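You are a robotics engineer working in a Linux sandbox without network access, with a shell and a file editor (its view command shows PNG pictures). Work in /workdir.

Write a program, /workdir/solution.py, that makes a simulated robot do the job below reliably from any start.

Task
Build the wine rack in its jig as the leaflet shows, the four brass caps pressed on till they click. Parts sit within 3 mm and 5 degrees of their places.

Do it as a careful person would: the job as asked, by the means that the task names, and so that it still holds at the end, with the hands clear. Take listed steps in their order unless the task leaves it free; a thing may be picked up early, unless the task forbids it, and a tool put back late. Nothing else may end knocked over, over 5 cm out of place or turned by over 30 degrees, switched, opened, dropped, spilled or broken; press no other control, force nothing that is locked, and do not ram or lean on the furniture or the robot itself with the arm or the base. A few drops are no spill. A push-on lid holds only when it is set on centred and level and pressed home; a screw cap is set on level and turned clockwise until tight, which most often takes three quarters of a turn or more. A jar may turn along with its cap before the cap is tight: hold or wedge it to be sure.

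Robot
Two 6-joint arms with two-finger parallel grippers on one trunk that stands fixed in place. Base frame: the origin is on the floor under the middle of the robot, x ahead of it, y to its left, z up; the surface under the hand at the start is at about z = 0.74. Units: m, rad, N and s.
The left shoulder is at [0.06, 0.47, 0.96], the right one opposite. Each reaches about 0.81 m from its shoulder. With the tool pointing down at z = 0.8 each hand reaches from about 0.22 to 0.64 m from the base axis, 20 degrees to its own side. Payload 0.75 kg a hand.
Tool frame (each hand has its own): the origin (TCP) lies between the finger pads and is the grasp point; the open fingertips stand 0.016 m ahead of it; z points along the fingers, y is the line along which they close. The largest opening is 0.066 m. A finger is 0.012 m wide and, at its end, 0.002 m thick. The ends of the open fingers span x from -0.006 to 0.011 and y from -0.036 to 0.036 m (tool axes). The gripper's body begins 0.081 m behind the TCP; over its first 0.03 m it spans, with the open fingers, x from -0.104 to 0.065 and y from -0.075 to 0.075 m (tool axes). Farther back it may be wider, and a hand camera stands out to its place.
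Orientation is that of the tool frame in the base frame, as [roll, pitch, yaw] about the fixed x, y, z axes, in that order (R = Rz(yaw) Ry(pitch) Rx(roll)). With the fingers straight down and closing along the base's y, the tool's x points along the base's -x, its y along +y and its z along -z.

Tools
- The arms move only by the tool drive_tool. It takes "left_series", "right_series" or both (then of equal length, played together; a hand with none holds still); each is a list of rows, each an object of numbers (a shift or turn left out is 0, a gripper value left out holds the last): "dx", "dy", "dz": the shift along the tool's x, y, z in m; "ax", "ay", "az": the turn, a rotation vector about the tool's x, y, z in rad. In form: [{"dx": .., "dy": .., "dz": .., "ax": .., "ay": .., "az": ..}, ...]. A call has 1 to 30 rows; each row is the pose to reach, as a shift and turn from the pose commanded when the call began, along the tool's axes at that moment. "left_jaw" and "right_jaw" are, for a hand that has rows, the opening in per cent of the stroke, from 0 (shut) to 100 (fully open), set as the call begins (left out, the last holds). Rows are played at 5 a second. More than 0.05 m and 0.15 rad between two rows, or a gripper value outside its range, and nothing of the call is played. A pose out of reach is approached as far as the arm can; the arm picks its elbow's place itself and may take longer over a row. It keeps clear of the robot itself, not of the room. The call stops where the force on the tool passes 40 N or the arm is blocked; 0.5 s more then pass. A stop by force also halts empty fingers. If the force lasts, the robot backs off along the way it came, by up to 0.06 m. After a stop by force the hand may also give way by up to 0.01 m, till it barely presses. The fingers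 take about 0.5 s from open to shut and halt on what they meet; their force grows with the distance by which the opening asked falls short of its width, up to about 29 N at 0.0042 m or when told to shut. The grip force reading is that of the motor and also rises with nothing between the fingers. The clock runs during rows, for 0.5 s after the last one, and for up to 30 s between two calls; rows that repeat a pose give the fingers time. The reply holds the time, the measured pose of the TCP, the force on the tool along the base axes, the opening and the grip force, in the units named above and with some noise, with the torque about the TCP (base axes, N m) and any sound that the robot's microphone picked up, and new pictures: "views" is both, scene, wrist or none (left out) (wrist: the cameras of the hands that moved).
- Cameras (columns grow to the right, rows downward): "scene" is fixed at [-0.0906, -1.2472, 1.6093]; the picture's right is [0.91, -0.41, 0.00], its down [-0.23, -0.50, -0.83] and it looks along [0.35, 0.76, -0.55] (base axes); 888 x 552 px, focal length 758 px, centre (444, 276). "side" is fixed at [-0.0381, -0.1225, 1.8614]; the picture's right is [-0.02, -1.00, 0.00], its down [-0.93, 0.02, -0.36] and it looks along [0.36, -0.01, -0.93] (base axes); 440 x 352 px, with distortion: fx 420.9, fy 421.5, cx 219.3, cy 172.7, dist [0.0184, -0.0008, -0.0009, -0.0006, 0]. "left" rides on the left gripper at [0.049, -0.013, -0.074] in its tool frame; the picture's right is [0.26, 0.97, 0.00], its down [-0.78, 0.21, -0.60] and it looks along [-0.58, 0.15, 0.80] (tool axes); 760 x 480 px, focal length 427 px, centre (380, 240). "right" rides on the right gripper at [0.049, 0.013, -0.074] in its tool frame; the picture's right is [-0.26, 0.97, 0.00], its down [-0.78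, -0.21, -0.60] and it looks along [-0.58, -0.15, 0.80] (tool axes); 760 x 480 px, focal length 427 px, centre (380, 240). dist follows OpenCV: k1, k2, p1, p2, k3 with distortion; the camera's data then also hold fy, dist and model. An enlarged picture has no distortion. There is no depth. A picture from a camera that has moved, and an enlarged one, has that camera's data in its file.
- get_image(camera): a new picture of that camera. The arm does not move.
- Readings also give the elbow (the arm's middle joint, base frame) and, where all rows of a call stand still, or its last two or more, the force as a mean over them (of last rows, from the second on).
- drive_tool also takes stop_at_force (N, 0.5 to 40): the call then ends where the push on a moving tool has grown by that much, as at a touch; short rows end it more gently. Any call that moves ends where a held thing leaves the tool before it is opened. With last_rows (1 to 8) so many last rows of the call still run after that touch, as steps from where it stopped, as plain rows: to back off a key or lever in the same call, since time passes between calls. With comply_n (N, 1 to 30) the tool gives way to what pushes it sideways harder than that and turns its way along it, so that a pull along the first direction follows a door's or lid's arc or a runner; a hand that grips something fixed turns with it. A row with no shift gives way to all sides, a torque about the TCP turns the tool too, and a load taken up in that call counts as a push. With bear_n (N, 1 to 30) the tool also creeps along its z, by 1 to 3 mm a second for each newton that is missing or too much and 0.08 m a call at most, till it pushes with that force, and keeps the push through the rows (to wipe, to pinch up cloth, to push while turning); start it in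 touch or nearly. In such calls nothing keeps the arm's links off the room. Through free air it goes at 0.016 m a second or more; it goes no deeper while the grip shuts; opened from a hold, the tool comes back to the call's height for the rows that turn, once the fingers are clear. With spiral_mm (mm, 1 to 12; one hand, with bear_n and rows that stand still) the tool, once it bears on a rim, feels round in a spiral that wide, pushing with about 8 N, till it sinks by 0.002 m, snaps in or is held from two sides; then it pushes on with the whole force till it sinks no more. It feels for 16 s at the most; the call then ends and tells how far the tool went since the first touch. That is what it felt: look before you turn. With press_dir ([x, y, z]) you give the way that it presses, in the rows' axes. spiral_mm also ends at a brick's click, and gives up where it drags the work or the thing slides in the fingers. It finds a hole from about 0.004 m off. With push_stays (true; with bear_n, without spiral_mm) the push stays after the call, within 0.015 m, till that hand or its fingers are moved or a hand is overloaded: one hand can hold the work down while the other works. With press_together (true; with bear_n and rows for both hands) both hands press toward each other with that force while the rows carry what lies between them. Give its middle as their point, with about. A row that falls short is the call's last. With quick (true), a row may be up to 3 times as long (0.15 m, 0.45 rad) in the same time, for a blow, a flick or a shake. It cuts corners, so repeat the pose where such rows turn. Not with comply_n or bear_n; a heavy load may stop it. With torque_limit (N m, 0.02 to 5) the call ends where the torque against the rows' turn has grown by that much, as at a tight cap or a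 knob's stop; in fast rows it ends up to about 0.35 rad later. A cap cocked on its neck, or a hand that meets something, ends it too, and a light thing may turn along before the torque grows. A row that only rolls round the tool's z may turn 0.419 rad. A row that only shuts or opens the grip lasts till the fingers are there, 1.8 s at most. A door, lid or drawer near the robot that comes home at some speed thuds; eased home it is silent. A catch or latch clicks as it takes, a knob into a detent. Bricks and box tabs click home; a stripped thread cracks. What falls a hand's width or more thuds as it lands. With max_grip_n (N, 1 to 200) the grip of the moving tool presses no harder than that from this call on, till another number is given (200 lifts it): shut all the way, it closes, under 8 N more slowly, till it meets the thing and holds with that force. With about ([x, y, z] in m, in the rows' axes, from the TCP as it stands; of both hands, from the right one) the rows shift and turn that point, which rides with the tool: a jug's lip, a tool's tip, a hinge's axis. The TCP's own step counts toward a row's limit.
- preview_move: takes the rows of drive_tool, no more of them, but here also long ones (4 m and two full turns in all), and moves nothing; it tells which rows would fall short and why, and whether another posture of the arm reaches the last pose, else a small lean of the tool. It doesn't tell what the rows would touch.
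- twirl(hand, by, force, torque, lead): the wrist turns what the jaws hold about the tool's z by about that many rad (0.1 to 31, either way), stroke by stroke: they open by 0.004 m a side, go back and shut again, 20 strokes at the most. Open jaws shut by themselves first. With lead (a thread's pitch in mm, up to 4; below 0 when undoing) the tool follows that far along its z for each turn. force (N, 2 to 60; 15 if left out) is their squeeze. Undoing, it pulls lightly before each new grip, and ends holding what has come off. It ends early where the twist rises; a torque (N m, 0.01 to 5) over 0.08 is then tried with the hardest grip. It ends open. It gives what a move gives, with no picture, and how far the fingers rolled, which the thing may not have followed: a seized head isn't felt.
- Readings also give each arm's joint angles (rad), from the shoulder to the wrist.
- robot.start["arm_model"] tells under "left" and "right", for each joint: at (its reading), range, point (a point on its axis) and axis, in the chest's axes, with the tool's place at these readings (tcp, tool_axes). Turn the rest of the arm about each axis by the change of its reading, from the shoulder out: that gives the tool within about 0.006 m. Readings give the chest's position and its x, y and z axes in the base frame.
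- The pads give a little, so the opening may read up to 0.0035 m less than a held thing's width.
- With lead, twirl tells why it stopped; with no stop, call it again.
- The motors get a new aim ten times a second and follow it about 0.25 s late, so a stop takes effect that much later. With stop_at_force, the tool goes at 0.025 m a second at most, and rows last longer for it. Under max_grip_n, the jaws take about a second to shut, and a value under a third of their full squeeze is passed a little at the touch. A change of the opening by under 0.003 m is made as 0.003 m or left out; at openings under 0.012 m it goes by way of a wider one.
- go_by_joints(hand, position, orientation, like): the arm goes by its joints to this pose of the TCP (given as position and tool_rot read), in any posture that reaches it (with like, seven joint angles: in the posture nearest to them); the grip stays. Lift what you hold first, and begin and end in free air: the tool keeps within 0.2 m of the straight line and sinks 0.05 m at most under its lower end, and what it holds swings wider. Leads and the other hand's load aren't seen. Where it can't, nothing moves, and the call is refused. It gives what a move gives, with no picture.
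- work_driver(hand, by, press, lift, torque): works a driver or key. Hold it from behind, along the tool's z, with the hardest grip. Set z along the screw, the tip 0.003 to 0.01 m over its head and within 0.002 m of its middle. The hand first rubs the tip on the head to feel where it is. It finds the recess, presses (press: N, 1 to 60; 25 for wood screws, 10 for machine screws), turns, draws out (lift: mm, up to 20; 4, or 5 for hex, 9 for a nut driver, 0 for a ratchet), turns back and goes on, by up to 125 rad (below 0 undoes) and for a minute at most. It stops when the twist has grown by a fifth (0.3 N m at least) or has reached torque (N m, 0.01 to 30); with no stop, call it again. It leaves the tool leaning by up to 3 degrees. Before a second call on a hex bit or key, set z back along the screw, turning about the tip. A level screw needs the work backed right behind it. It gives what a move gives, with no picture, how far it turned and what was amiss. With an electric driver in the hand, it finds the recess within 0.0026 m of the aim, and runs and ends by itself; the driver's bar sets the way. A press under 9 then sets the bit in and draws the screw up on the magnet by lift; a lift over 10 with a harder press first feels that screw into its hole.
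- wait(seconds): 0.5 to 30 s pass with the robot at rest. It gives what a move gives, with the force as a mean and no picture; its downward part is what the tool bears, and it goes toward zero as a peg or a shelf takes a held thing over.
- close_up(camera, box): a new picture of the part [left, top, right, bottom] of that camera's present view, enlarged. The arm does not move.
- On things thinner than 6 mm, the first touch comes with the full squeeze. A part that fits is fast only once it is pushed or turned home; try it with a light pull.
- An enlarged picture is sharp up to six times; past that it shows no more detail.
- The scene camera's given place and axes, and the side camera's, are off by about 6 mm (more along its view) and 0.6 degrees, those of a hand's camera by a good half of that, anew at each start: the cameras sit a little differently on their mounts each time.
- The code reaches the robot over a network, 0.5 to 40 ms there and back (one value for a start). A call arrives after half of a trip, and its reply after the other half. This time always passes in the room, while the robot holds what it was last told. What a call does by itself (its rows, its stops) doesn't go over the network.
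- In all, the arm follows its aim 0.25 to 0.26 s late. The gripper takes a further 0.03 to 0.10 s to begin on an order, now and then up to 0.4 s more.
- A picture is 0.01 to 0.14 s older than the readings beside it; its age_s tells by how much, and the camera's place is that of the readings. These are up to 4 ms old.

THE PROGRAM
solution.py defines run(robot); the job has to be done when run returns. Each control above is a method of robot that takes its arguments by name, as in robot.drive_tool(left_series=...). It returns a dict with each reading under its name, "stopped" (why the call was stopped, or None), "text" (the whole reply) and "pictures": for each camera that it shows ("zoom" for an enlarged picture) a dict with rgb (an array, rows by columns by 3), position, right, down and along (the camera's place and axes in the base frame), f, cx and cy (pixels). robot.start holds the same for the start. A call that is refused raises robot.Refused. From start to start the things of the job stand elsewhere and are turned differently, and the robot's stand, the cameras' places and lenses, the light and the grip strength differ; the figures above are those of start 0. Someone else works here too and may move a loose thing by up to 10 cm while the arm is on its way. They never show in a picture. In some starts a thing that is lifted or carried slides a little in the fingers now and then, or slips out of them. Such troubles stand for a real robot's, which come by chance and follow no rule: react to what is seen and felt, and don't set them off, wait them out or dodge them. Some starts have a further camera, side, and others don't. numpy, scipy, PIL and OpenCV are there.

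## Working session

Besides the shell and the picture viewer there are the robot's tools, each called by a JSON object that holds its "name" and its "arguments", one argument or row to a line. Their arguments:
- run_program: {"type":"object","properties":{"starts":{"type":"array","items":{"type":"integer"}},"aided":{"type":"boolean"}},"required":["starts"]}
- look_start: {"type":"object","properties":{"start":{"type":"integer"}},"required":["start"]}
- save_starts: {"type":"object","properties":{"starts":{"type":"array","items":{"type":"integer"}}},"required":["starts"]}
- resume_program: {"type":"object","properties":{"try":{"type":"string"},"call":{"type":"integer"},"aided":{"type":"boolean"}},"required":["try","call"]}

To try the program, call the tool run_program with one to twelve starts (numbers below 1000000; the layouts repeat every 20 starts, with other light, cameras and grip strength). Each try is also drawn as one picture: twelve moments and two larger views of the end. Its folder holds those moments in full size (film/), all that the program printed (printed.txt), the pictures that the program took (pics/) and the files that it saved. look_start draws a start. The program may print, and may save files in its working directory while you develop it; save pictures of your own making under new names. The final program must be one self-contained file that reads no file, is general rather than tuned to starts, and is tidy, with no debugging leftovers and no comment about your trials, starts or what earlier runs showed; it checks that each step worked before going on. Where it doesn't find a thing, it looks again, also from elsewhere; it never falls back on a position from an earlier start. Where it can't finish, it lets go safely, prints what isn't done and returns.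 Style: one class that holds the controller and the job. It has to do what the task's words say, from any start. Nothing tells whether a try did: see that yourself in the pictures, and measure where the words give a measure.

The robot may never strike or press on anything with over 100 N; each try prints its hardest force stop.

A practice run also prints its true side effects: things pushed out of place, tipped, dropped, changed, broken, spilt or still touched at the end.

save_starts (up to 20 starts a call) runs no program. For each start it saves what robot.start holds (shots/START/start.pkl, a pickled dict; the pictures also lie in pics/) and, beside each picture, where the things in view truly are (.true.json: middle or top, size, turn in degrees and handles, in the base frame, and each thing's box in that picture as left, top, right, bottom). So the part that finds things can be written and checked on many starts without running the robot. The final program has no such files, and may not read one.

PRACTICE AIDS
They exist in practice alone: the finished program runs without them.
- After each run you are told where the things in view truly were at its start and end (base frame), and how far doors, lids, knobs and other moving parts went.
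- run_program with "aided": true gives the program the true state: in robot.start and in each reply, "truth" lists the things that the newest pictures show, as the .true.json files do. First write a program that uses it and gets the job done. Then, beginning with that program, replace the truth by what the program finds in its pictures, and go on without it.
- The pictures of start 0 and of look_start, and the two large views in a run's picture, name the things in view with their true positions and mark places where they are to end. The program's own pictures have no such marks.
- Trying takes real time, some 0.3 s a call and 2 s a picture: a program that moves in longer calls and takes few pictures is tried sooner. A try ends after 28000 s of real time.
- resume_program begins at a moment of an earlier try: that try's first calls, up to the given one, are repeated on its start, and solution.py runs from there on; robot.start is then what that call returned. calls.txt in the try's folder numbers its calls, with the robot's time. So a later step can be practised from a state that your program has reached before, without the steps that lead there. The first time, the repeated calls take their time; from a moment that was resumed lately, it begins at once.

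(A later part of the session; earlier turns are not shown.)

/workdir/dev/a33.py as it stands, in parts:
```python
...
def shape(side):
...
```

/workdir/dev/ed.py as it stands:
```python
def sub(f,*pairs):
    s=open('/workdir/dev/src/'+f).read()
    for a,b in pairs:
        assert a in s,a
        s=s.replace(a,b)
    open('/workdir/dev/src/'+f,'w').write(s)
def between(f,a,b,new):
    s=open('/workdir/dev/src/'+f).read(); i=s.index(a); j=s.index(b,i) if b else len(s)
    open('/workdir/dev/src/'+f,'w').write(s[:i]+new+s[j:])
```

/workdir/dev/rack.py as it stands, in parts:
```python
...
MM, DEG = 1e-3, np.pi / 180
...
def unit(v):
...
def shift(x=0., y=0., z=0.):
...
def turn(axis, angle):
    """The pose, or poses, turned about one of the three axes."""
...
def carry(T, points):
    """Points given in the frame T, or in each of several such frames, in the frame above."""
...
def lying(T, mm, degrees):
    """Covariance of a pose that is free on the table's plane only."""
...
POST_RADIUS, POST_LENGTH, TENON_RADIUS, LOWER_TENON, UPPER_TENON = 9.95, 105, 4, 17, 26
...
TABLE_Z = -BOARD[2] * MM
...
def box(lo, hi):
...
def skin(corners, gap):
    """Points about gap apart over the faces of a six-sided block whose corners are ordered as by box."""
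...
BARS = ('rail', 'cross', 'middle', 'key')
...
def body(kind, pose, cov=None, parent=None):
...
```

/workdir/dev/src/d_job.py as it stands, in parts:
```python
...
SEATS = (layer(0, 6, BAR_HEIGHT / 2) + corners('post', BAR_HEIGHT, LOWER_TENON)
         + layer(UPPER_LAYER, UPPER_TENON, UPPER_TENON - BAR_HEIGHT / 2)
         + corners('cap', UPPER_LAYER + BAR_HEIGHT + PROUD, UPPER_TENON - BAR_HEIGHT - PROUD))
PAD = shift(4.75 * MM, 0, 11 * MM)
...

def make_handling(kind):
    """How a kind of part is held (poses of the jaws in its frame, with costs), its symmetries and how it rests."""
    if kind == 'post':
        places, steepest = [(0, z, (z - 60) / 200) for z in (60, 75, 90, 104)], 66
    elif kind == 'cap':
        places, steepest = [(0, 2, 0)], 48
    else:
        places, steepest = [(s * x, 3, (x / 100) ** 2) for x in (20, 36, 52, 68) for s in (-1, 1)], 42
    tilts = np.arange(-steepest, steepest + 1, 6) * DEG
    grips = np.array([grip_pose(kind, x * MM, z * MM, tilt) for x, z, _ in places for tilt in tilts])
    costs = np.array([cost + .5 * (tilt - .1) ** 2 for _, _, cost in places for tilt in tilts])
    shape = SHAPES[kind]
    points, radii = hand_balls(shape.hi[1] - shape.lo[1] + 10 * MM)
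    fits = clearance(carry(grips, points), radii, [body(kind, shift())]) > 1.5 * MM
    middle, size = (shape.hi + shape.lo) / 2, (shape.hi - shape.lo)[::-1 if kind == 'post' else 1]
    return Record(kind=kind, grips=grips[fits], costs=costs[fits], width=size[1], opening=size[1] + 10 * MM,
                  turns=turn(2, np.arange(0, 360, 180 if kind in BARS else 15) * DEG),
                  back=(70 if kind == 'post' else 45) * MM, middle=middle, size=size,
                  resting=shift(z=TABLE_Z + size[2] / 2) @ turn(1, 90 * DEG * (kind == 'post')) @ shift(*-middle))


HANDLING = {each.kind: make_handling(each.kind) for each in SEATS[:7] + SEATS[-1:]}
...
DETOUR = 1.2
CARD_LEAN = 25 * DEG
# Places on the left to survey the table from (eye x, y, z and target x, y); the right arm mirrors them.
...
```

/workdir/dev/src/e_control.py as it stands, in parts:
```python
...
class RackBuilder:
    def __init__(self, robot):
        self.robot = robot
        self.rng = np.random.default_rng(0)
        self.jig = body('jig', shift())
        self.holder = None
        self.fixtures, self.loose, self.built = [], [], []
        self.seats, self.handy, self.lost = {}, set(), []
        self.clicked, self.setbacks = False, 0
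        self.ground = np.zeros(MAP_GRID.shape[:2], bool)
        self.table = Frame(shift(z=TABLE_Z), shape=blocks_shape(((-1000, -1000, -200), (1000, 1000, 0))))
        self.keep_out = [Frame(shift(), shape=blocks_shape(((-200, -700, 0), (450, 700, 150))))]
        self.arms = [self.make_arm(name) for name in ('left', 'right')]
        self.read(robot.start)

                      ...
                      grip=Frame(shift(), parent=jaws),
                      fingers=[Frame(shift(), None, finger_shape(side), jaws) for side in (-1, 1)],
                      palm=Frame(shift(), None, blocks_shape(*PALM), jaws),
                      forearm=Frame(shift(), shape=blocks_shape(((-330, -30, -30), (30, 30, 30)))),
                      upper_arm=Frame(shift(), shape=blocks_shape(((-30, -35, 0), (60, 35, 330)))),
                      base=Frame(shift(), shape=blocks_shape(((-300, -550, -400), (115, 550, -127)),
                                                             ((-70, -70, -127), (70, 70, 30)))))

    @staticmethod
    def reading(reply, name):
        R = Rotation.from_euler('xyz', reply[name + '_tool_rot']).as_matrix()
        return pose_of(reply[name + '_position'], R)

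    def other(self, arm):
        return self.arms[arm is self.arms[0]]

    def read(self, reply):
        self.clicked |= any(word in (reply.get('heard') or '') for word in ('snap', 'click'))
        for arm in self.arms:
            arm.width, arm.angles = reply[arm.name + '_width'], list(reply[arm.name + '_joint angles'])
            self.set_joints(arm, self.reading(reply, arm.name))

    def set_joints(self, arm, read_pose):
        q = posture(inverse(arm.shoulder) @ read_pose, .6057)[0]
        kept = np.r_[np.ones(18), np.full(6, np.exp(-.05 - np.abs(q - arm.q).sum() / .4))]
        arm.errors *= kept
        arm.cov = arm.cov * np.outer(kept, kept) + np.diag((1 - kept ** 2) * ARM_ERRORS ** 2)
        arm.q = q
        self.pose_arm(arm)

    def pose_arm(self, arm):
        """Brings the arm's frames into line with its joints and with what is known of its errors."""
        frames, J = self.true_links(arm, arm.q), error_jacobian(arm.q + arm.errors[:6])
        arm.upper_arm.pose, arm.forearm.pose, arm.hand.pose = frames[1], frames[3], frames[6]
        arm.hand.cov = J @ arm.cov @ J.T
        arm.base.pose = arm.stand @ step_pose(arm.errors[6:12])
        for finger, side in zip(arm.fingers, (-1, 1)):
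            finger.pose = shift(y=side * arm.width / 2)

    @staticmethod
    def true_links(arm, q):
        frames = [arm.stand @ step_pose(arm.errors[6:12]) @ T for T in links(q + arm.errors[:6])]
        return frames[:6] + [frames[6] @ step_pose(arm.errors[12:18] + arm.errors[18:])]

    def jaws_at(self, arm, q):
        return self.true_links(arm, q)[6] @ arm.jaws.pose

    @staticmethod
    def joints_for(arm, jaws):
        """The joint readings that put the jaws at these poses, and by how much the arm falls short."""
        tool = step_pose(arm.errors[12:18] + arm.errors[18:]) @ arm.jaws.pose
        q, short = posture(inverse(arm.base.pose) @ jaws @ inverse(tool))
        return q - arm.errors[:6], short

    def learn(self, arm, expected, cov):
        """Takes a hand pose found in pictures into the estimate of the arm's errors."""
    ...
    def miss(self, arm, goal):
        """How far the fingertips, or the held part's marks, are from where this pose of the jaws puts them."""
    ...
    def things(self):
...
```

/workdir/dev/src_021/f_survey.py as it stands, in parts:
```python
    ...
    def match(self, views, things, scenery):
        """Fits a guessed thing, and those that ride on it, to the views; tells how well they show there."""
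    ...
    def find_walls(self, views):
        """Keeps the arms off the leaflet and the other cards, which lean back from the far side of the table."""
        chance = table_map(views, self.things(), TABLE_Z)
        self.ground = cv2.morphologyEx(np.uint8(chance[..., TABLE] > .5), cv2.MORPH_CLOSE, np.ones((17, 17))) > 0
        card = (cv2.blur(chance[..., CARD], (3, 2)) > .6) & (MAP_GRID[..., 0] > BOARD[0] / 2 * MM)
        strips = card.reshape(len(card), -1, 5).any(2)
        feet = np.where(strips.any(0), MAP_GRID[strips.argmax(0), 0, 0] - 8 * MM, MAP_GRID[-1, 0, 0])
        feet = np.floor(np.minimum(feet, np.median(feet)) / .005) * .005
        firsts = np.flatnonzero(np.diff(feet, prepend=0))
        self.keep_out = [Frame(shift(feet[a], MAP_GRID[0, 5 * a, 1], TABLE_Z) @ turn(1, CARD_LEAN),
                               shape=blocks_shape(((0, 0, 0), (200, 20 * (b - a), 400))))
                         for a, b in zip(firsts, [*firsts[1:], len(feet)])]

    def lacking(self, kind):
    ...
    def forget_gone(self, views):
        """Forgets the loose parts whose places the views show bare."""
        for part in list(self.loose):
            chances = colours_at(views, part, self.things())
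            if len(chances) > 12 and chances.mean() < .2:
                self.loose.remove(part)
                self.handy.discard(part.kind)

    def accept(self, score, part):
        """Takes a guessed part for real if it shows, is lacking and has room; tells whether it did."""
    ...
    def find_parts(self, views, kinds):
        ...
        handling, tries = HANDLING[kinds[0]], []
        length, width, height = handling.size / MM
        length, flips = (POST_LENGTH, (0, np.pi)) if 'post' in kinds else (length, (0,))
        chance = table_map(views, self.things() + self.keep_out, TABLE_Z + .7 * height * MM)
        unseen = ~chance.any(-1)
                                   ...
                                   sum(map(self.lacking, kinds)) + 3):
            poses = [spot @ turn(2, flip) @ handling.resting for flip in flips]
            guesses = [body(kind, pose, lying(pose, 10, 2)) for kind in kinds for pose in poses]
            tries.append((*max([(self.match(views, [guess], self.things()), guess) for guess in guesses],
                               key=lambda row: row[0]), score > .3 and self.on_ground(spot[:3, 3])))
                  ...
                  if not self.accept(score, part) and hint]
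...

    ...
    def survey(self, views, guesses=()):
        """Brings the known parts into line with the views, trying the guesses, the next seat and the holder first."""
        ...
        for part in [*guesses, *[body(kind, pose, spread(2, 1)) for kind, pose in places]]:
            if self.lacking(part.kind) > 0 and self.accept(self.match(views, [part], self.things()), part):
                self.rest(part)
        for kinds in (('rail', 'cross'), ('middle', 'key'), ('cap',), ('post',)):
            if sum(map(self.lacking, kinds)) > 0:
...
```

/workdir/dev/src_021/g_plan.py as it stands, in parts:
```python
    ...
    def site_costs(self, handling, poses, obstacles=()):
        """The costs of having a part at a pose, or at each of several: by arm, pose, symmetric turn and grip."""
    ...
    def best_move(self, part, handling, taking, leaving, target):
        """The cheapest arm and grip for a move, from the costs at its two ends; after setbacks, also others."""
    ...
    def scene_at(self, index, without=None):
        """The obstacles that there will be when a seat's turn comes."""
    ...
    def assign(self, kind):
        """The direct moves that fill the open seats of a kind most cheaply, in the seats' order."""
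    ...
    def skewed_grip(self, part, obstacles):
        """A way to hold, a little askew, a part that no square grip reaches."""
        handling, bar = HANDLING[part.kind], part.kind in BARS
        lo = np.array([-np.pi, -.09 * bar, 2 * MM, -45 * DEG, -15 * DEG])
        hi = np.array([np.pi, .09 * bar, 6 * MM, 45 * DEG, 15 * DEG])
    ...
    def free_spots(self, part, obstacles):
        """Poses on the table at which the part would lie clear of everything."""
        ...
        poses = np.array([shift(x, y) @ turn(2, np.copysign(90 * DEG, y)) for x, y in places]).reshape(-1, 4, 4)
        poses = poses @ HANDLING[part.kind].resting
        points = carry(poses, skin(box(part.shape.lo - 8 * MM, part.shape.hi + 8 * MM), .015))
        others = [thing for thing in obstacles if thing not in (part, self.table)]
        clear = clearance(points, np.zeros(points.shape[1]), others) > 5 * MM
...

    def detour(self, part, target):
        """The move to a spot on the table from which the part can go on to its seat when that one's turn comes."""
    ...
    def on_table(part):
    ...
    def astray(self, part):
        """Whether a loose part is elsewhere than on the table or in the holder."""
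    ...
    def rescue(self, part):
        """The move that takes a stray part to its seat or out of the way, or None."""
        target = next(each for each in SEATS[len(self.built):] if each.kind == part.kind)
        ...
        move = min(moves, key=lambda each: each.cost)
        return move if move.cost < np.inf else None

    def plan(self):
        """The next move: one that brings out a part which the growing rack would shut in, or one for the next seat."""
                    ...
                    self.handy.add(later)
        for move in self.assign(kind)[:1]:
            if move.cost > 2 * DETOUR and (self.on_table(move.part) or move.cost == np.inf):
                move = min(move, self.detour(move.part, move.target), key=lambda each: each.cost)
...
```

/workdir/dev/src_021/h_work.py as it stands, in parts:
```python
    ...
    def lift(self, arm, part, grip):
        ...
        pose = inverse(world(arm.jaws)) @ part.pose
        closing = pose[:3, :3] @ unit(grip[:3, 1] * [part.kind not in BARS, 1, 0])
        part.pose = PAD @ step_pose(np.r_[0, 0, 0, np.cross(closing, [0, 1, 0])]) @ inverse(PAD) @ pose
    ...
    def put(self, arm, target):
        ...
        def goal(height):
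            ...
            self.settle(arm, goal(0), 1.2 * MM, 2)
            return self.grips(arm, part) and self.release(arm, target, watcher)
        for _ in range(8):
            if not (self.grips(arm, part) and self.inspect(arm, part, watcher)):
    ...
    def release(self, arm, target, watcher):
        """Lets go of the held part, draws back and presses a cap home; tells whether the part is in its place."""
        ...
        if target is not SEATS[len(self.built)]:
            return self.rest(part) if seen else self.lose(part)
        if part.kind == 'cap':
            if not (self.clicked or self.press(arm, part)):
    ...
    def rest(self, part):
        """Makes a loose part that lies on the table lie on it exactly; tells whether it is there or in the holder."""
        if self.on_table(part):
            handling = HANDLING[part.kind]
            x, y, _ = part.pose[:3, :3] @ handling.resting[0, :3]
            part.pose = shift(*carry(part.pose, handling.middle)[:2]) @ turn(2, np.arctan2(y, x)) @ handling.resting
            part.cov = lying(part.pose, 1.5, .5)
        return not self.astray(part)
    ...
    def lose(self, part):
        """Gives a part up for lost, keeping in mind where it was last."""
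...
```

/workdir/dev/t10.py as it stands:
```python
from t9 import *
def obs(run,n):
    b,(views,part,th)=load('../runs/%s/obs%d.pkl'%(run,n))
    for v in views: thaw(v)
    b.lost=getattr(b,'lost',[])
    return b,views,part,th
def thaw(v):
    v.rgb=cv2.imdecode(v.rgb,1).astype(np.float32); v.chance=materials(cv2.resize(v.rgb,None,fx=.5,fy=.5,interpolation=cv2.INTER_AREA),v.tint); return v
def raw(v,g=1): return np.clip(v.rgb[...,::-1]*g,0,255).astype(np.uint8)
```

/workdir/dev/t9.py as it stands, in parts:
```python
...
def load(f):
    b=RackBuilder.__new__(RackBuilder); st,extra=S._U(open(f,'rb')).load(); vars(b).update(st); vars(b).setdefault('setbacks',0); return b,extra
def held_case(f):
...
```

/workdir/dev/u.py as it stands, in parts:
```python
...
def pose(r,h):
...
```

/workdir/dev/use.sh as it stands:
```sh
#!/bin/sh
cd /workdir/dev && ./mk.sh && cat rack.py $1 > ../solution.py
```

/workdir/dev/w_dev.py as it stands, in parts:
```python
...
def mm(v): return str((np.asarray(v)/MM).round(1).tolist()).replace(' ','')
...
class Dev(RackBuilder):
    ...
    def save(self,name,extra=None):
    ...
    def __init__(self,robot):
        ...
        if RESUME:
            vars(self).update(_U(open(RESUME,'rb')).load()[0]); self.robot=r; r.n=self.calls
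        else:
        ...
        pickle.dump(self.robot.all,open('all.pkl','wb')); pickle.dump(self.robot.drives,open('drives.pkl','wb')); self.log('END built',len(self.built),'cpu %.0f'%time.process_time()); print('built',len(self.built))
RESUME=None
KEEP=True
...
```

```bash
cd /workdir/dev; python3 - <<'E'
from ed import *
sub('d_job.py',('''def make_handling(kind):
    """How a kind of part is held (poses of the jaws in its frame, with costs), its symmetries and how it rests."""
    if kind == 'post':
        places, steepest = [(0, z, (z - 60) / 200) for z in (60, 75, 90, 104)], 66
    elif kind == 'cap':
        places, steepest = [(0, 2, 0)], 48
    else:
        places, steepest = [(s * x, 3, (x / 100) ** 2) for x in (20, 36, 52, 68) for s in (-1, 1)], 42
''','''def laid(shape, attitude):
    """The pose in which a shape that is turned so touches the table, its middle over the origin."""
    corners = carry(attitude, box(shape.lo, shape.hi))
    return shift(*-corners.mean(0)[:2], TABLE_Z - corners[:, 2].min()) @ attitude


def make_handling(kind):
    """How a kind of part is held (poses of the jaws in its frame, with costs), its symmetries and how it may lie."""
    if kind == 'post':
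        places, steepest = [(0, z, (z - 60) / 200) for z in (60, 75, 90, 104)], 66
        attitudes = turn(1, np.array([90, -90]) * DEG)
    elif kind == 'cap':
        places, steepest, attitudes = [(0, 2, 0)], 48, [shift()]
    else:
        places, steepest = [(s * x, 3, (x / 100) ** 2) for x in (20, 36, 52, 68) for s in (-1, 1)], 42
        attitudes = turn(0, np.arange(4) * 90 * DEG)
'''),('''                  resting=shift(z=TABLE_Z + size[2] / 2) @ turn(1, 90 * DEG * (kind == 'post')) @ shift(*-middle))''',
'''                  rests=np.array([laid(shape, attitude) for attitude in attitudes]))'''),
('CARD_LEAN = 25 * DEG','CARD_LEAN, TIPPING = 25 * DEG, 55 * DEG'))
sub('e_control.py',('self.clicked, self.setbacks = False, 0','self.clicked, self.fallen, self.setbacks = False, False, 0'))
sub('f_survey.py',('''        length, flips = (POST_LENGTH, (0, np.pi)) if 'post' in kinds else (length, (0,))
''','''        length = POST_LENGTH if 'post' in kinds else length
        rests = handling.rests if self.fallen or 'post' in kinds else handling.rests[:1]
'''),('''            poses = [spot @ turn(2, flip) @ handling.resting for flip in flips]
            guesses = [body(kind, pose, lying(pose, 10, 2)) for kind in kinds for pose in poses]
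''','''            guesses = [body(kind, pose, lying(pose, 10, 2)) for kind in kinds for pose in spot @ rests]
'''),('''            if self.lacking(part.kind) > 0 and self.accept(self.match(views, [part], self.things()), part):
                self.rest(part)
''','''            if self.lacking(part.kind) > 0:
                self.accept(self.match(views, [part], self.things()) * (not self.on_table(part)), part)
'''))
sub('g_plan.py',('''        lo = np.array([-np.pi, -.09 * bar, 2 * MM, -45 * DEG, -15 * DEG])''','''        lo = np.array([-np.pi, -.09 * bar, 2 * MM, -55 * DEG, -15 * DEG])'''),
('''        poses = poses @ HANDLING[part.kind].resting
        points = carry(poses, skin(box(part.shape.lo - 8 * MM, part.shape.hi + 8 * MM), .015))
''','''        poses, shape = poses @ HANDLING[part.kind].rests[0], part.shape
        points = carry(poses, np.r_[shape.filling, skin(box(shape.lo - 8 * MM, shape.hi + 8 * MM), .015)])
'''))
between('g_plan.py','    def detour(self, part, target):','    @staticmethod\n    def on_table','''    @staticmethod
    def tipping(bar, roll, spots):
        """Shallow grips for a bar that lies rolled, and poses on one edge from which it tips toward lying right."""
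        square = HANDLING[bar.kind]
        grips = turn(0, -roll) @ shift(z=8 * MM) @ square.turns[:, None] @ square.grips
        handling = Record(**{**vars(square), 'grips': grips.reshape(-1, 4, 4), 'costs': np.tile(square.costs, 2)})
        return handling, shift(z=3.5 * MM) @ spots @ turn(0, roll - np.copysign(TIPPING, roll))

    def detour(self, part, target):
        """The move to a spot on the table from which the part can go on to its seat when that one's turn comes."""
        index = [each is target for each in SEATS].index(True)
        now, later = self.scene_at(len(self.built), part), self.scene_at(index, part)
        square = handling = HANDLING[part.kind]
        spots = drops = self.free_spots(part, now + later)
        roll = np.arctan2(*part.pose[2, 1:3])
        if part.kind in BARS and abs(roll) > TIPPING:
            spots = np.r_[spots, spots @ turn(2, np.pi)]
            handling, drops = self.tipping(part, roll, spots)
        taking, best = self.site_costs(handling, part.pose, now), Record(cost=np.inf)
        if taking.min() > 2 * DETOUR and part.kind != 'post' and handling is square:
            handling, taking = min((handling, taking), self.skewed_grip(part, now), key=lambda way: way[1].min())
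        if taking.min() == np.inf or not len(spots):
            return best
        leaving = self.site_costs(square, target.pose, later).min(1, keepdims=True)
        estimate = sum((self.site_costs(way, poses) + end[:, None]).min((0, 2, 3)) for way, poses, end in
                       ((handling, drops, taking.min(1, keepdims=True)), (square, spots, leaving)))
        estimate += DETOUR + np.linalg.norm(spots[:, :2, 3] - part.pose[:2, 3], axis=1) / 2
        for _ in range(25):
            k = estimate.argmin()
            if estimate[k] + .2 >= best.cost:
                break
            move = self.best_move(part, handling, taking, self.site_costs(handling, drops[k], now),
                                  Record(kind=part.kind, pose=drops[k], depth=0))
            move.cost += DETOUR + (self.site_costs(square, spots[k], later) + leaving).min()
            best = move if move.cost < best.cost else best
            estimate += np.linalg.norm(spots[:, :2, 3] - spots[k, :2, 3], axis=1) < .05
            estimate[k] = np.inf
        return best

''')
sub('g_plan.py',('''        for move in self.assign(kind)[:1]:
''','''        moves = self.assign(kind)
        for move in moves[:1]:
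'''),('''                return move
        return None''','''                return move
        return next(filter(None, (self.rescue(move.part) for move in moves[1:])), None)'''),
('''"""The move that takes a stray part to its seat or out of the way, or None."""''','''"""The move that takes a part to the next seat of its kind or to a free spot, or None."""'''))
sub('h_work.py',('''unit(grip[:3, 1] * [part.kind not in BARS, 1, 0])''','''(grip[:3, 1].round() if part.kind in BARS else unit(grip[:3, 1] * [1, 1, 0]))'''),
('''            return self.grips(arm, part) and self.release(arm, target, watcher)
''','''            down = self.miss(arm, goal(0))[:, 2].max() > -4 * MM
            return down and self.grips(arm, part) and self.release(arm, target, watcher)
'''),('''            return self.rest(part) if seen else self.lose(part)
''','''            return self.rest(part) if seen and target.pose[2, 2] > .99 else self.lose(part)
'''),('''        """Makes a loose part that lies on the table lie on it exactly; tells whether it is there or in the holder."""
        if self.on_table(part):
            handling = HANDLING[part.kind]
            x, y, _ = part.pose[:3, :3] @ handling.resting[0, :3]
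            part.pose = shift(*carry(part.pose, handling.middle)[:2]) @ turn(2, np.arctan2(y, x)) @ handling.resting
''','''        """Makes a part that was set on the table lie on it exactly; tells whether it is there or in the holder."""
        if self.on_table(part):
            yaw = np.arctan2(*part.pose[1::-1, 0])
            part.pose = shift(*part.pose[:2, 3]) @ turn(2, yaw) @ HANDLING[part.kind].rests[0]
'''),('''        self.handy.discard(part.kind)
        self.loose = [each''','''        self.fallen |= self.astray(self.lost[-1])
        self.handy.discard(part.kind)
        self.loose = [each'''))
E
./use.sh w_dev.py; sed -i "s/vars(b).setdefault('setbacks',0)/vars(b).setdefault('setbacks',0); vars(b).setdefault('fallen',False)/" t9.py; cat > a37.py <<'E'
from t10 import *
b,views=load('../runs/021_start36/views245.pkl'); [thaw(v) for v in views]; b.fallen=True
t=time.process_time(); b.survey(views); print('survey %.1f'%(time.process_time()-t),[k for k in HANDLING if b.lacking(k)])
p=b.loose[-1]; print(p.kind,p.pose.round(3))
def show(m):
    if m is None or m.cost==np.inf: return print('none')
    print(m.part.kind,m.arm.name,round(m.cost,1),'from',mm(m.part.pose[:3,3]),'to',mm(m.target.pose[:3,3]),'up',m.target.pose[:3,2].round(2),'tool z',(m.target.pose@m.grip)[:3,2].round(2),'grip',mm((m.grip@PAD)[:3,3]))
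t=time.process_time(); show(b.plan()); print('%.1f'%(time.process_time()-t))
for k in range(1,4):
    p.pose=shift(*p.pose[:2,3])@turn(2,99*DEG)@HANDLING[p.kind].rests[k]; t=time.process_time(); show(b.detour(p,SEATS[4])); print('%.1f'%(time.process_time()-t))
E
python3 a37.py
```

```text
survey 7.0 []
middle [[-0.17   0.985 -0.     0.053]
 [ 0.985  0.17   0.     0.314]
 [ 0.    -0.    -1.     0.001]
 [ 0.     0.     0.     1.   ]]
middle right 0.4 from [70.8,-278.8,0.0] to [0.0,0.0,9.0] up [0. 0. 1.] tool z [ 0.5   0.   -0.87] grip [-20.0,0.0,0.8]
15.7
none
9.5
none
12.4
none
10.6
```

```bash
cd /workdir/dev; cat > a38.py <<'E'
from t10 import *
b,views=load('../runs/021_start36/views245.pkl'); [thaw(v) for v in views]; b.fallen=True
b.survey(views); p=b.loose[-1]; S.Dev.save(b.__class__ and type('X',(),{'state':lambda s:{k:v for k,v in vars(b).items()}})(),'flip.pkl')
now=b.scene_at(4,p); spots=b.free_spots(p,now); print(len(spots),sorted({round(s[0,3]/MM) for s in spots}))
spots=np.r_[spots,spots@turn(2,np.pi)]
h,drops=b.tipping(p,np.pi,spots)
print('taking',b.site_costs(h,p.pose,now).min((1,2)))
for k in range(0,len(spots),max(1,len(spots)//24)):
    print(mm(spots[k][:2,3]),drops[k][:3,2].round(1),[b.site_costs(h,drops[k],o).min().round(1) for o in((),[b.table],now)])
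E
python3 a38.py
```

```text
181 [-160, -136, -112, -88, -64, -40, -16, 8, 32, 56, 80, 104, 128, 224]
taking [0.02000557        inf]
[-160.0,-700.0] [-0.8 -0.  -0.6] [np.float64(0.0), np.float64(0.8), np.float64(0.8)]
[-160.0,-340.0] [-0.8 -0.  -0.6] [np.float64(0.0), np.float64(0.8), np.float64(0.8)]
[-136.0,-580.0] [-0.8 -0.  -0.6] [np.float64(0.0), np.float64(0.8), np.float64(0.8)]
[-112.0,-652.0] [-0.8 -0.  -0.6] [np.float64(0.0), np.float64(1.0), np.float64(1.0)]
[-88.0,-676.0] [-0.8 -0.  -0.6] [np.float64(0.1), np.float64(1.4), np.float64(1.4)]
[-64.0,-700.0] [-0.8 -0.  -0.6] [np.float64(0.1), np.float64(2.1), np.float64(2.1)]
[-64.0,-340.0] [-0.8 -0.  -0.6] [np.float64(0.1), np.float64(1.9), np.float64(inf)]
[-40.0,-364.0] [-0.8 -0.  -0.6] [np.float64(0.2), np.float64(inf), np.float64(inf)]
[-16.0,-436.0] [-0.8 -0.  -0.6] [np.float64(0.7), np.float64(inf), np.float64(inf)]
[32.0,-628.0] [-0.8 -0.  -0.6] [np.float64(1.8), np.float64(inf), np.float64(inf)]
[56.0,308.0] [ 0.8 -0.  -0.6] [np.float64(0.2), np.float64(1.6), np.float64(inf)]
[104.0,-628.0] [-0.8 -0.  -0.6] [np.float64(inf), np.float64(inf), np.float64(inf)]
[224.0,332.0] [ 0.8 -0.  -0.6] [np.float64(0.2), np.float64(1.4), np.float64(inf)]
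[-160.0,-364.0] [ 0.8 -0.  -0.6] [np.float64(0.2), np.float64(1.7), np.float64(inf)]
[-136.0,-604.0] [ 0.8 -0.  -0.6] [np.float64(0.2), np.float64(1.7), np.float64(inf)]
[-112.0,-676.0] [ 0.8 -0.  -0.6] [np.float64(0.1), np.float64(1.3), np.float64(inf)]
[-88.0,-700.0] [ 0.8 -0.  -0.6] [np.float64(0.1), np.float64(1.2), np.float64(1.2)]
[-88.0,-340.0] [ 0.8 -0.  -0.6] [np.float64(0.1), np.float64(1.5), np.float64(1.5)]
[-64.0,-364.0] [ 0.8 -0.  -0.6] [np.float64(0.1), np.float64(1.7), np.float64(1.7)]
[-40.0,-388.0] [ 0.8 -0.  -0.6] [np.float64(0.2), np.float64(1.9), np.float64(1.9)]
[-16.0,-460.0] [ 0.8 -0.  -0.6] [np.float64(0.3), np.float64(2.7), np.float64(2.7)]
[32.0,-652.0] [ 0.8 -0.  -0.6] [np.float64(0.2), np.float64(1.4), np.float64(1.4)]
[56.0,284.0] [-0.8  0.  -0.6] [np.float64(inf), np.float64(inf), np.float64(inf)]
[104.0,-652.0] [ 0.8 -0.  -0.6] [np.float64(0.2), np.float64(1.3), np.float64(1.3)]
[224.0,308.0] [-0.8  0.  -0.6] [np.float64(inf), np.float64(inf), np.float64(inf)]
```

```bash
cd /workdir/dev; python3 - <<'E'
from ed import *
sub('f_survey.py',('''np.ones((17, 17))) > 0
''','''np.ones((17, 17))) > 0
        self.ground[:, [0, -1]] = False
'''))
E
./use.sh w_dev.py; cat > a39.py <<'E'
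from t10 import *
import glob,re
rng=np.random.default_rng(int(sys.argv[1]))
for run in sorted(glob.glob('../runs/021_start*'))[int(sys.argv[1])::2]:
    if '36' in run: continue
    plans=[(int(m[1]),int(m[2])) for m in re.finditer(r'^(\d+) \d+ PLAN (\d+)',open(run+'/dbg.txt').read(),re.M)]
    for k in (11,13,14,15):
        n=[n for n,kk in plans if kk==k][0]; b,_=load(run+'/state%d.pkl'%n); b.ground[:,[0,-1]]=False
        kind=SEATS[k].kind; p=[p for p in b.loose if p.kind==kind][0]; r=rng.integers(1,4)
        p.pose=shift(*p.pose[:2,3])@turn(2,np.arctan2(p.pose[1,0],p.pose[0,0]))@HANDLING[kind].rests[r]
        t=time.process_time(); m=b.detour(p,SEATS[k])
        print(run[-7:],k,r,mm(p.pose[:2,3]),'none' if m.cost==np.inf else '%s %.1f to %s tool %s'%(m.arm.name,m.cost,mm(m.target.pose[:2,3]),(m.target.pose@m.grip)[:3,2].round(1)),'%.0fs'%(time.process_time()-t),flush=True)
E
(python3 a39.py 0 > p0.out &  python3 a39.py 1 > p1.out; wait); cat p0.out p1.out
```

```text
start19 11 3 [-147.1,313.3] left 2.2 to [-160.0,332.0] tool [-0.8  0.  -0.6] 6s
start19 13 2 [-26.7,-317.3] right 2.1 to [-160.0,-220.0] tool [-0.8  0.1 -0.6] 13s
start19 14 2 [90.0,310.3] left 3.0 to [-160.0,284.0] tool [-0.8  0.1 -0.6] 8s
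start19 15 1 [161.9,329.9] left 4.2 to [-160.0,332.0] tool [-0.8  0.  -0.6] 6s
start23 11 1 [-133.9,317.6] left 2.4 to [-64.0,284.0] tool [ 0.8  0.1 -0.6] 6s
start23 13 1 [-36.8,-275.5] right 2.1 to [-160.0,-196.0] tool [-0.8 -0.  -0.6] 13s
start23 14 1 [80.0,313.1] left 3.2 to [-160.0,260.0] tool [-0.8 -0.1 -0.6] 9s
start23 15 1 [129.4,332.7] left 2.6 to [-160.0,332.0] tool [-0.8 -0.1 -0.6] 7s
start28 11 1 [-79.2,315.1] left 2.2 to [-160.0,236.0] tool [-0.8 -0.1 -0.6] 4s
start28 13 3 [11.6,-287.8] right 2.1 to [-160.0,-196.0] tool [-0.8  0.1 -0.6] 13s
start28 14 2 [80.8,299.7] left 3.1 to [-160.0,284.0] tool [-0.8  0.1 -0.6] 9s
start28 15 3 [141.4,319.0] left 2.6 to [-160.0,332.0] tool [-0.8 -0.1 -0.6] 13s
start30 11 2 [-150.5,288.0] left 2.8 to [-64.0,284.0] tool [ 0.8  0.2 -0.6] 12s
start30 13 2 [-27.9,-323.5] right 2.0 to [-160.0,-268.0] tool [-0.8  0.  -0.6] 14s
start30 14 3 [86.7,-334.2] right 2.2 to [-160.0,-364.0] tool [-0.8 -0.  -0.6] 13s
start30 15 3 [178.8,327.6] left 3.4 to [-160.0,308.0] tool [-0.8  0.1 -0.6] 12s
start34 11 2 [-137.7,313.2] left 2.1 to [-160.0,260.0] tool [-0.8 -0.1 -0.6] 7s
start34 13 2 [-23.5,-308.6] right 2.0 to [-160.0,-268.0] tool [-0.8  0.  -0.6] 13s
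start34 14 2 [81.6,-345.6] right 2.2 to [-160.0,-340.0] tool [-0.8 -0.  -0.6] 15s
start34 15 3 [135.2,-300.9] right 2.1 to [-160.0,-316.0] tool [-0.8 -0.  -0.6] 13s
start38 11 1 [-139.9,335.2] left 2.5 to [-112.0,284.0] tool [ 0.8  0.1 -0.6] 6s
start38 13 3 [-27.5,-300.6] right 2.1 to [-160.0,-556.0] tool [-0.8 -0.1 -0.6] 13s
start38 14 3 [-88.6,-290.2] right 2.1 to [-160.0,-556.0] tool [-0.8 -0.1 -0.6] 15s
start38 15 1 [135.1,297.8] left 3.9 to [-160.0,332.0] tool [-0.8  0.  -0.6] 8s
start22 11 2 [-94.3,271.6] left 3.0 to [80.0,308.0] tool [ 0.8  0.1 -0.6] 8s
start22 13 2 [-6.4,-301.4] right 2.0 to [-160.0,-220.0] tool [-0.8  0.  -0.6] 13s
start22 14 3 [82.1,-301.6] right 2.1 to [-112.0,-388.0] tool [-0.8 -0.  -0.6] 12s
start22 15 3 [135.6,299.4] left 2.1 to [-112.0,284.0] tool [-0.8  0.  -0.6] 7s
start27 11 1 [-94.1,307.5] none 14s
start27 13 1 [-38.5,-292.3] right 2.2 to [-160.0,-172.0] tool [-0.8 -0.  -0.6] 12s
start27 14 3 [81.2,308.6] left 2.6 to [-160.0,284.0] tool [-0.8  0.  -0.6] 7s
start27 15 3 [137.9,308.2] left 2.2 to [-160.0,332.0] tool [-0.8  0.  -0.6] 8s
start29 11 1 [-59.0,267.3] left 2.1 to [-112.0,332.0] tool [-0.8 -0.1 -0.6] 4s
start29 13 1 [-32.2,-268.6] right 2.1 to [-160.0,-220.0] tool [-0.8 -0.  -0.6] 11s
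start29 14 3 [57.8,308.3] left 3.1 to [-16.0,284.0] tool [ 0.8  0.1 -0.6] 11s
start29 15 2 [163.3,331.4] left 2.5 to [128.0,284.0] tool [ 0.8 -0.1 -0.6] 10s
start33 11 1 [-139.8,341.3] left 2.5 to [-64.0,332.0] tool [ 0.8  0.2 -0.6] 12s
start33 13 3 [16.5,-291.4] right 2.1 to [-160.0,-244.0] tool [-0.8 -0.  -0.6] 17s
start33 14 1 [70.7,302.4] left 3.3 to [-160.0,236.0] tool [-0.8 -0.1 -0.6] 18s
start33 15 2 [120.4,277.0] left 2.4 to [-160.0,332.0] tool [-0.8  0.1 -0.6] 10s
start39 11 2 [-147.5,313.9] left 2.4 to [-88.0,284.0] tool [ 0.8  0.1 -0.6] 8s
start39 13 2 [-27.0,-317.8] right 2.1 to [-160.0,-220.0] tool [-0.8  0.1 -0.6] 13s
start39 14 1 [90.3,309.3] left 3.3 to [-160.0,284.0] tool [-0.8 -0.1 -0.6] 4s
start39 15 1 [162.4,329.9] left 4.3 to [-160.0,332.0] tool [-0.8  0.  -0.6] 6s
```

```bash
cd /workdir/dev; cat res.sh; python3 - <<'E'
from ed import *
sub('../w_dev.py',("self.robot=r; r.n=self.calls","self.robot=r; r.n=self.calls; vars(self).setdefault('fallen',True)"))
E
sed "s#^RESUME=None#RESUME='/workdir/runs/021_start36/views245.pkl'#" w_dev.py > w_x.py; ./use.sh w_x.py; tail -5 ../solution.py
```

```text
#!/bin/sh
# res.sh folder call [extra python]
cd /workdir/dev && ./use.sh ${W:-w_dev.py} && printf "RESUME='/workdir/runs/$1/state$2.pkl'\n$3\n" >> ../solution.py
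        pickle.dump(self.robot.all,open('all.pkl','wb')); pickle.dump(self.robot.drives,open('drives.pkl','wb')); self.log('END built',len(self.built),'cpu %.0f'%time.process_time()); print('built',len(self.built))
RESUME='/workdir/runs/021_start36/views245.pkl'
KEEP=True
UNTIL=99
def run(robot): Dev(robot).go()
```

{"name": "resume_program", "arguments": {
  "try": "021_start36",
  "call": 245
}}

```text
start 36: the program ran to its end; ended at 2026 s after 934 calls; force stops 0; side effects: none; picture: runs/023_start36/film.png
truly, at the start (base frame, m): oak rail middle [0.306, 0.256, 0.749], turned -91.0 degrees; oak rail middle [0.386, -0.369, 0.749], turned 94.0 degrees; oak cross bar middle [0.485, -0.285, 0.749], turned -86.0 degrees; oak cross bar middle [0.444, 0.331, 0.749], turned -94.0 degrees; dark cross bar middle [0.544, 0.287, 0.749], turned -85.0 degrees; dark key bar middle [0.61, -0.314, 0.749], turned -96.0 degrees; oak rail middle [0.365, 0.324, 0.749], turned -98.0 degrees; oak rail middle [0.312, -0.27, 0.749], turned -94.0 degrees; oak cross bar middle [0.437, -0.257, 0.749], turned -89.0 degrees; oak cross bar middle [0.494, 0.325, 0.749], turned -90.0 degrees; dark cross bar middle [0.536, -0.262, 0.749], turned -87.0 degrees; dark key bar middle [0.6, 0.313, 0.749], turned -91.0 degrees; oak post middle [0.648, 0.19, 0.819], turned 90.0 degrees; oak post middle [0.648, 0.14, 0.819], turned 90.0 degrees; oak post middle [0.648, 0.09, 0.819], turned 90.0 degrees; oak post middle [0.648, 0.04, 0.819], turned 90.0 degrees
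truly, at the end (base frame, m): oak rail middle [0.361, 0.014, 0.881], turned 90.0 degrees; oak rail middle [0.569, 0.015, 0.758], turned 90.0 degrees; oak cross bar middle [0.465, -0.089, 0.881], turned 0.0 degrees; oak cross bar middle [0.466, 0.119, 0.881], turned 0.0 degrees; dark cross bar middle [0.465, 0.015, 0.881], turned -180.0 degrees; dark key bar middle [0.465, 0.015, 0.881], turned 90.0 degrees; oak rail middle [0.569, 0.015, 0.881], turned -90.0 degrees; oak rail middle [0.361, 0.015, 0.758], turned 90.0 degrees; oak cross bar middle [0.465, -0.089, 0.758], turned 0.0 degrees; oak cross bar middle [0.465, 0.119, 0.758], turned -180.0 degrees; dark cross bar middle [0.465, 0.015, 0.758], turned -180.0 degrees; dark key bar middle [0.465, 0.015, 0.758], turned -90.0 degrees; oak post middle [0.361, -0.09, 0.824], turned 60.0 degrees; oak post middle [0.361, 0.118, 0.824], turned -17.0 degrees; oak post middle [0.57, 0.119, 0.824], turned 30.0 degrees; oak post middle [0.569, -0.089, 0.824], turned 45.0 degrees
built 20
```

```bash
cd /workdir; grep -E 'PLAN|False|LOSE|survey|STOP|HEARD|failed|ASIDE|LETGO|EXC|END' runs/023_start36/dbg.txt | grep -v 'obs False . 0.0mm 0.00d  ' | cut -c1-170
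```

```text
289 462 survey [] []
289 462 PLAN 4 middle right cost 0.4 tilt -24 roll 0 at [-20.0,0.0,0.6] from [70.8,-277.5,0.1] to [0.0,0.0,9.0] 15.6s
321 537 PLAN 5 key left cost 0.1 tilt 18 roll 0 at [20.0,0.0,0.3] from [135.1,298.2,0.3] to [0.0,0.0,9.0] 1.3s
356 588 PLAN 6 middle left cost 4.1 tilt -168 roll 0 at [68.0,-0.0,-7.9] from [52.3,314.9,0.6] to [128.0,284.0,4.5] 8.9s
379 633  LOSE middle [116.9,283.8,2.8]
379 633  release False [-11.1,-0.2,-1.7]
393 660 survey [] []
393 660 PLAN 6 post left cost 0.1 tilt 36 roll 0 at [0.0,-0.0,50.0] from [183.5,174.9,13.3] to [-104.0,-104.0,18.0] 16.2s
424 725 PLAN 7 middle left cost 5.1 tilt -12 roll -57 at [-52.0,7.9,0.0] from [115.1,284.5,1.8] to [128.0,284.0,4.5] 9.7s
448 780  LOSE middle [109.3,274.3,9.9]
448 780  release False [-18.7,-9.7,5.4]
463 816 survey [] []
463 816 PLAN 7 post left cost 0.2 tilt 36 roll 0 at [0.0,-0.0,50.0] from [183.1,124.9,13.6] to [-104.0,104.0,18.0] 2.9s
496 874 PLAN 8 post left cost 1.9 tilt 54 roll 0 at [0.0,0.0,94.0] from [183.1,25.6,13.4] to [104.0,-104.0,18.0] 1.3s
529 930 PLAN 9 post left cost 0.4 tilt 42 roll 0 at [0.0,0.0,50.1] from [183.1,75.4,13.6] to [104.0,104.0,18.0] 0.7s
564 997 PLAN 10 rail left cost 0.8 tilt 36 roll 0 at [52.0,0.0,1.0] from [-99.9,309.2,0.4] to [104.0,0.0,132.0] 1.1s
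572 1011   settle False 4 [[-1.8,-3.2,-3.8],[-1.8,-3.2,-3.8]]
573 1013  take False width 29.4
573 1013 PLAN 10 rail left cost 0.8 tilt 36 roll 0 at [52.0,0.0,1.0] from [-99.5,309.2,0.7] to [104.0,0.0,132.0] 0.9s
581 1024   settle False 4 [[-2.6,-0.7,-4.0],[-2.6,-0.7,-4.0]]
582 1026  take False width 29.4
629 1095 survey [] []
629 1095 PLAN 10 rail left cost 0.8 tilt 36 roll 0 at [36.0,0.0,1.0] from [-100.0,308.6,0.6] to [104.0,0.0,132.0] 1.2s
660 1141 PLAN 11 rail left cost 0.0 tilt 6 roll 0 at [-20.0,0.0,-0.5] from [-159.8,241.7,-0.0] to [-104.0,0.0,132.0] 0.5s
692 1194 PLAN 12 cross left cost 0.0 tilt 6 roll 0 at [20.0,0.0,-0.5] from [-20.8,316.7,0.1] to [0.0,104.0,132.0] 0.9s
700 1210    STOP stopped in row 6 (left hand): the held thing left the tool; the commanded pose is now the 
700 1210  take False width 0.0
700 1210  LOSE cross [-18.5,316.1,36.2]
712 1229 survey [] []
712 1229 PLAN 12 cross left cost 0.0 tilt 6 roll 0 at [20.0,0.0,-0.5] from [-22.7,319.9,1.0] to [0.0,104.0,132.0] 1.0s
743 1285 PLAN 13 cross right cost 0.0 tilt 6 roll 0 at [20.0,0.0,-0.5] from [24.7,-279.5,0.2] to [0.0,-104.0,132.0] 0.5s
773 1335 PLAN 14 middle left cost 0.1 tilt 24 roll 0 at [20.0,0.0,0.6] from [117.3,283.2,0.2] to [0.0,0.0,132.0] 0.4s
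806 1392 PLAN 15 key right cost 0.2 tilt 24 roll 0 at [-20.0,0.0,0.6] from [145.2,-330.4,0.1] to [0.0,0.0,132.0] 0.5s
823 1425    STOP stopped in row 7 (right hand): the held thing left the tool; the commanded pose is now the
823 1425    HEARD thud
823 1425   travel failed right [-0.63 -0.03 -0.01  0.07  0.26 -0.49]
823 1425  LOSE key [144.7,-313.5,188.1]
833 1440 survey [] []
833 1440 PLAN 15 key right cost 2.1 tilt -0 roll -57 at [-20.0,7.0,0.0] from [111.6,-395.7,1.9] to [-160.0,-652.0,4.5] 12.1s
853 1493   obs False r 0.0mm 0.00d part [0.0,0.0,-0.0] [-0.0, -0.0, 0.0]  [sup 0.41 part 54,67/131 fill 0.64] [sup 0.42 part 54,70/130 fill 0.63] [sup 0.43 part 56,72/131
853 1493  LOSE key [-160.4,-652.3,5.2]
853 1493  release False [-0.4,-0.3,0.7]
910 1580 survey [] []
910 1580 PLAN 15 key right cost 0.2 tilt 30 roll 0 at [-36.0,0.0,0.8] from [-146.6,-595.5,1.0] to [0.0,0.0,132.0] 0.4s
913 1598  take False width 30.1
913 1598 PLAN 15 key right cost 0.4 tilt -24 roll 0 at [-20.0,0.0,0.6] from [-147.0,-625.1,1.0] to [0.0,0.0,132.0] 0.4s
930 1631   obs False r 0.0mm 0.00d l 0.0mm 0.00d part [0.0,-0.0,-0.0] [0.0, -0.0, -0.0]  [sup 0.59 part 118,211/352 fill 0.69] [sup 0.56 part 95,140/361 fill 0.69] [sup 0
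930 1631  ASIDE
942 1654 PLAN 15 key right cost 0.3 tilt 12 roll 0 at [36.0,0.0,-0.1] from [6.0,-291.2,1.0] to [0.0,0.0,132.0] 0.5s
945 1659  take False width 30.4
992 1728 survey [] []
992 1728 PLAN 15 key right cost 0.3 tilt -24 roll 0 at [-20.0,0.0,0.6] from [6.5,-265.8,0.9] to [0.0,0.0,132.0] 0.6s
1022 1773 PLAN 16 cap right cost 0.0 tilt 12 roll 0 at [0.0,0.0,7.9] from [-84.7,-176.7,-8.6] to [-104.0,-104.0,143.0] 2.0s
1059 1827    HEARD snap
1060 1829 PLAN 17 cap left cost 0.0 tilt 18 roll 0 at [0.0,-0.0,8.3] from [180.7,364.6,-8.2] to [-104.0,104.0,143.0] 1.4s
1100 1896    HEARD snap
1101 1898 PLAN 18 cap right cost 0.3 tilt 30 roll 0 at [0.0,0.0,8.8] from [198.5,-250.2,-8.1] to [104.0,-104.0,143.0] 0.9s
1142 1968    HEARD snap
1143 1970 PLAN 19 cap left cost 0.7 tilt 36 roll 0 at [0.0,0.0,9.0] from [-160.1,43.5,-8.5] to [104.0,104.0,143.0] 0.5s
1178 2023    HEARD snap
1179 2026 END built 20 cpu 317
```

```bash
cd /workdir/dev; cat mk.sh use.sh; wc -l src/*.py; ls /workdir/runs | tail -20; df -h /workdir | tail -1
```

```text
#!/bin/sh
cd /workdir/dev && cat src/[a-z]_*.py > rack.py
#!/bin/sh
cd /workdir/dev && ./mk.sh && cat rack.py $1 > ../solution.py
   93 src/a_geometry.py
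  196 src/b_shapes.py
  327 src/c_vision.py
   85 src/d_arms.py
   83 src/d_job.py
  357 src/e_control.py
  171 src/f_survey.py
  165 src/g_plan.py
  302 src/h_work.py
    3 src/z_end.py
 1782 total
020_start31
020_start32
020_start33
020_start35
020_start36
020_start37
021_start19
021_start22
021_start23
021_start27
021_start28
021_start29
021_start30
021_start33
021_start34
021_start36
021_start38
021_start39
022_start19
023_start36
/dev/vda        252G  9.9G   72G  13% /
```

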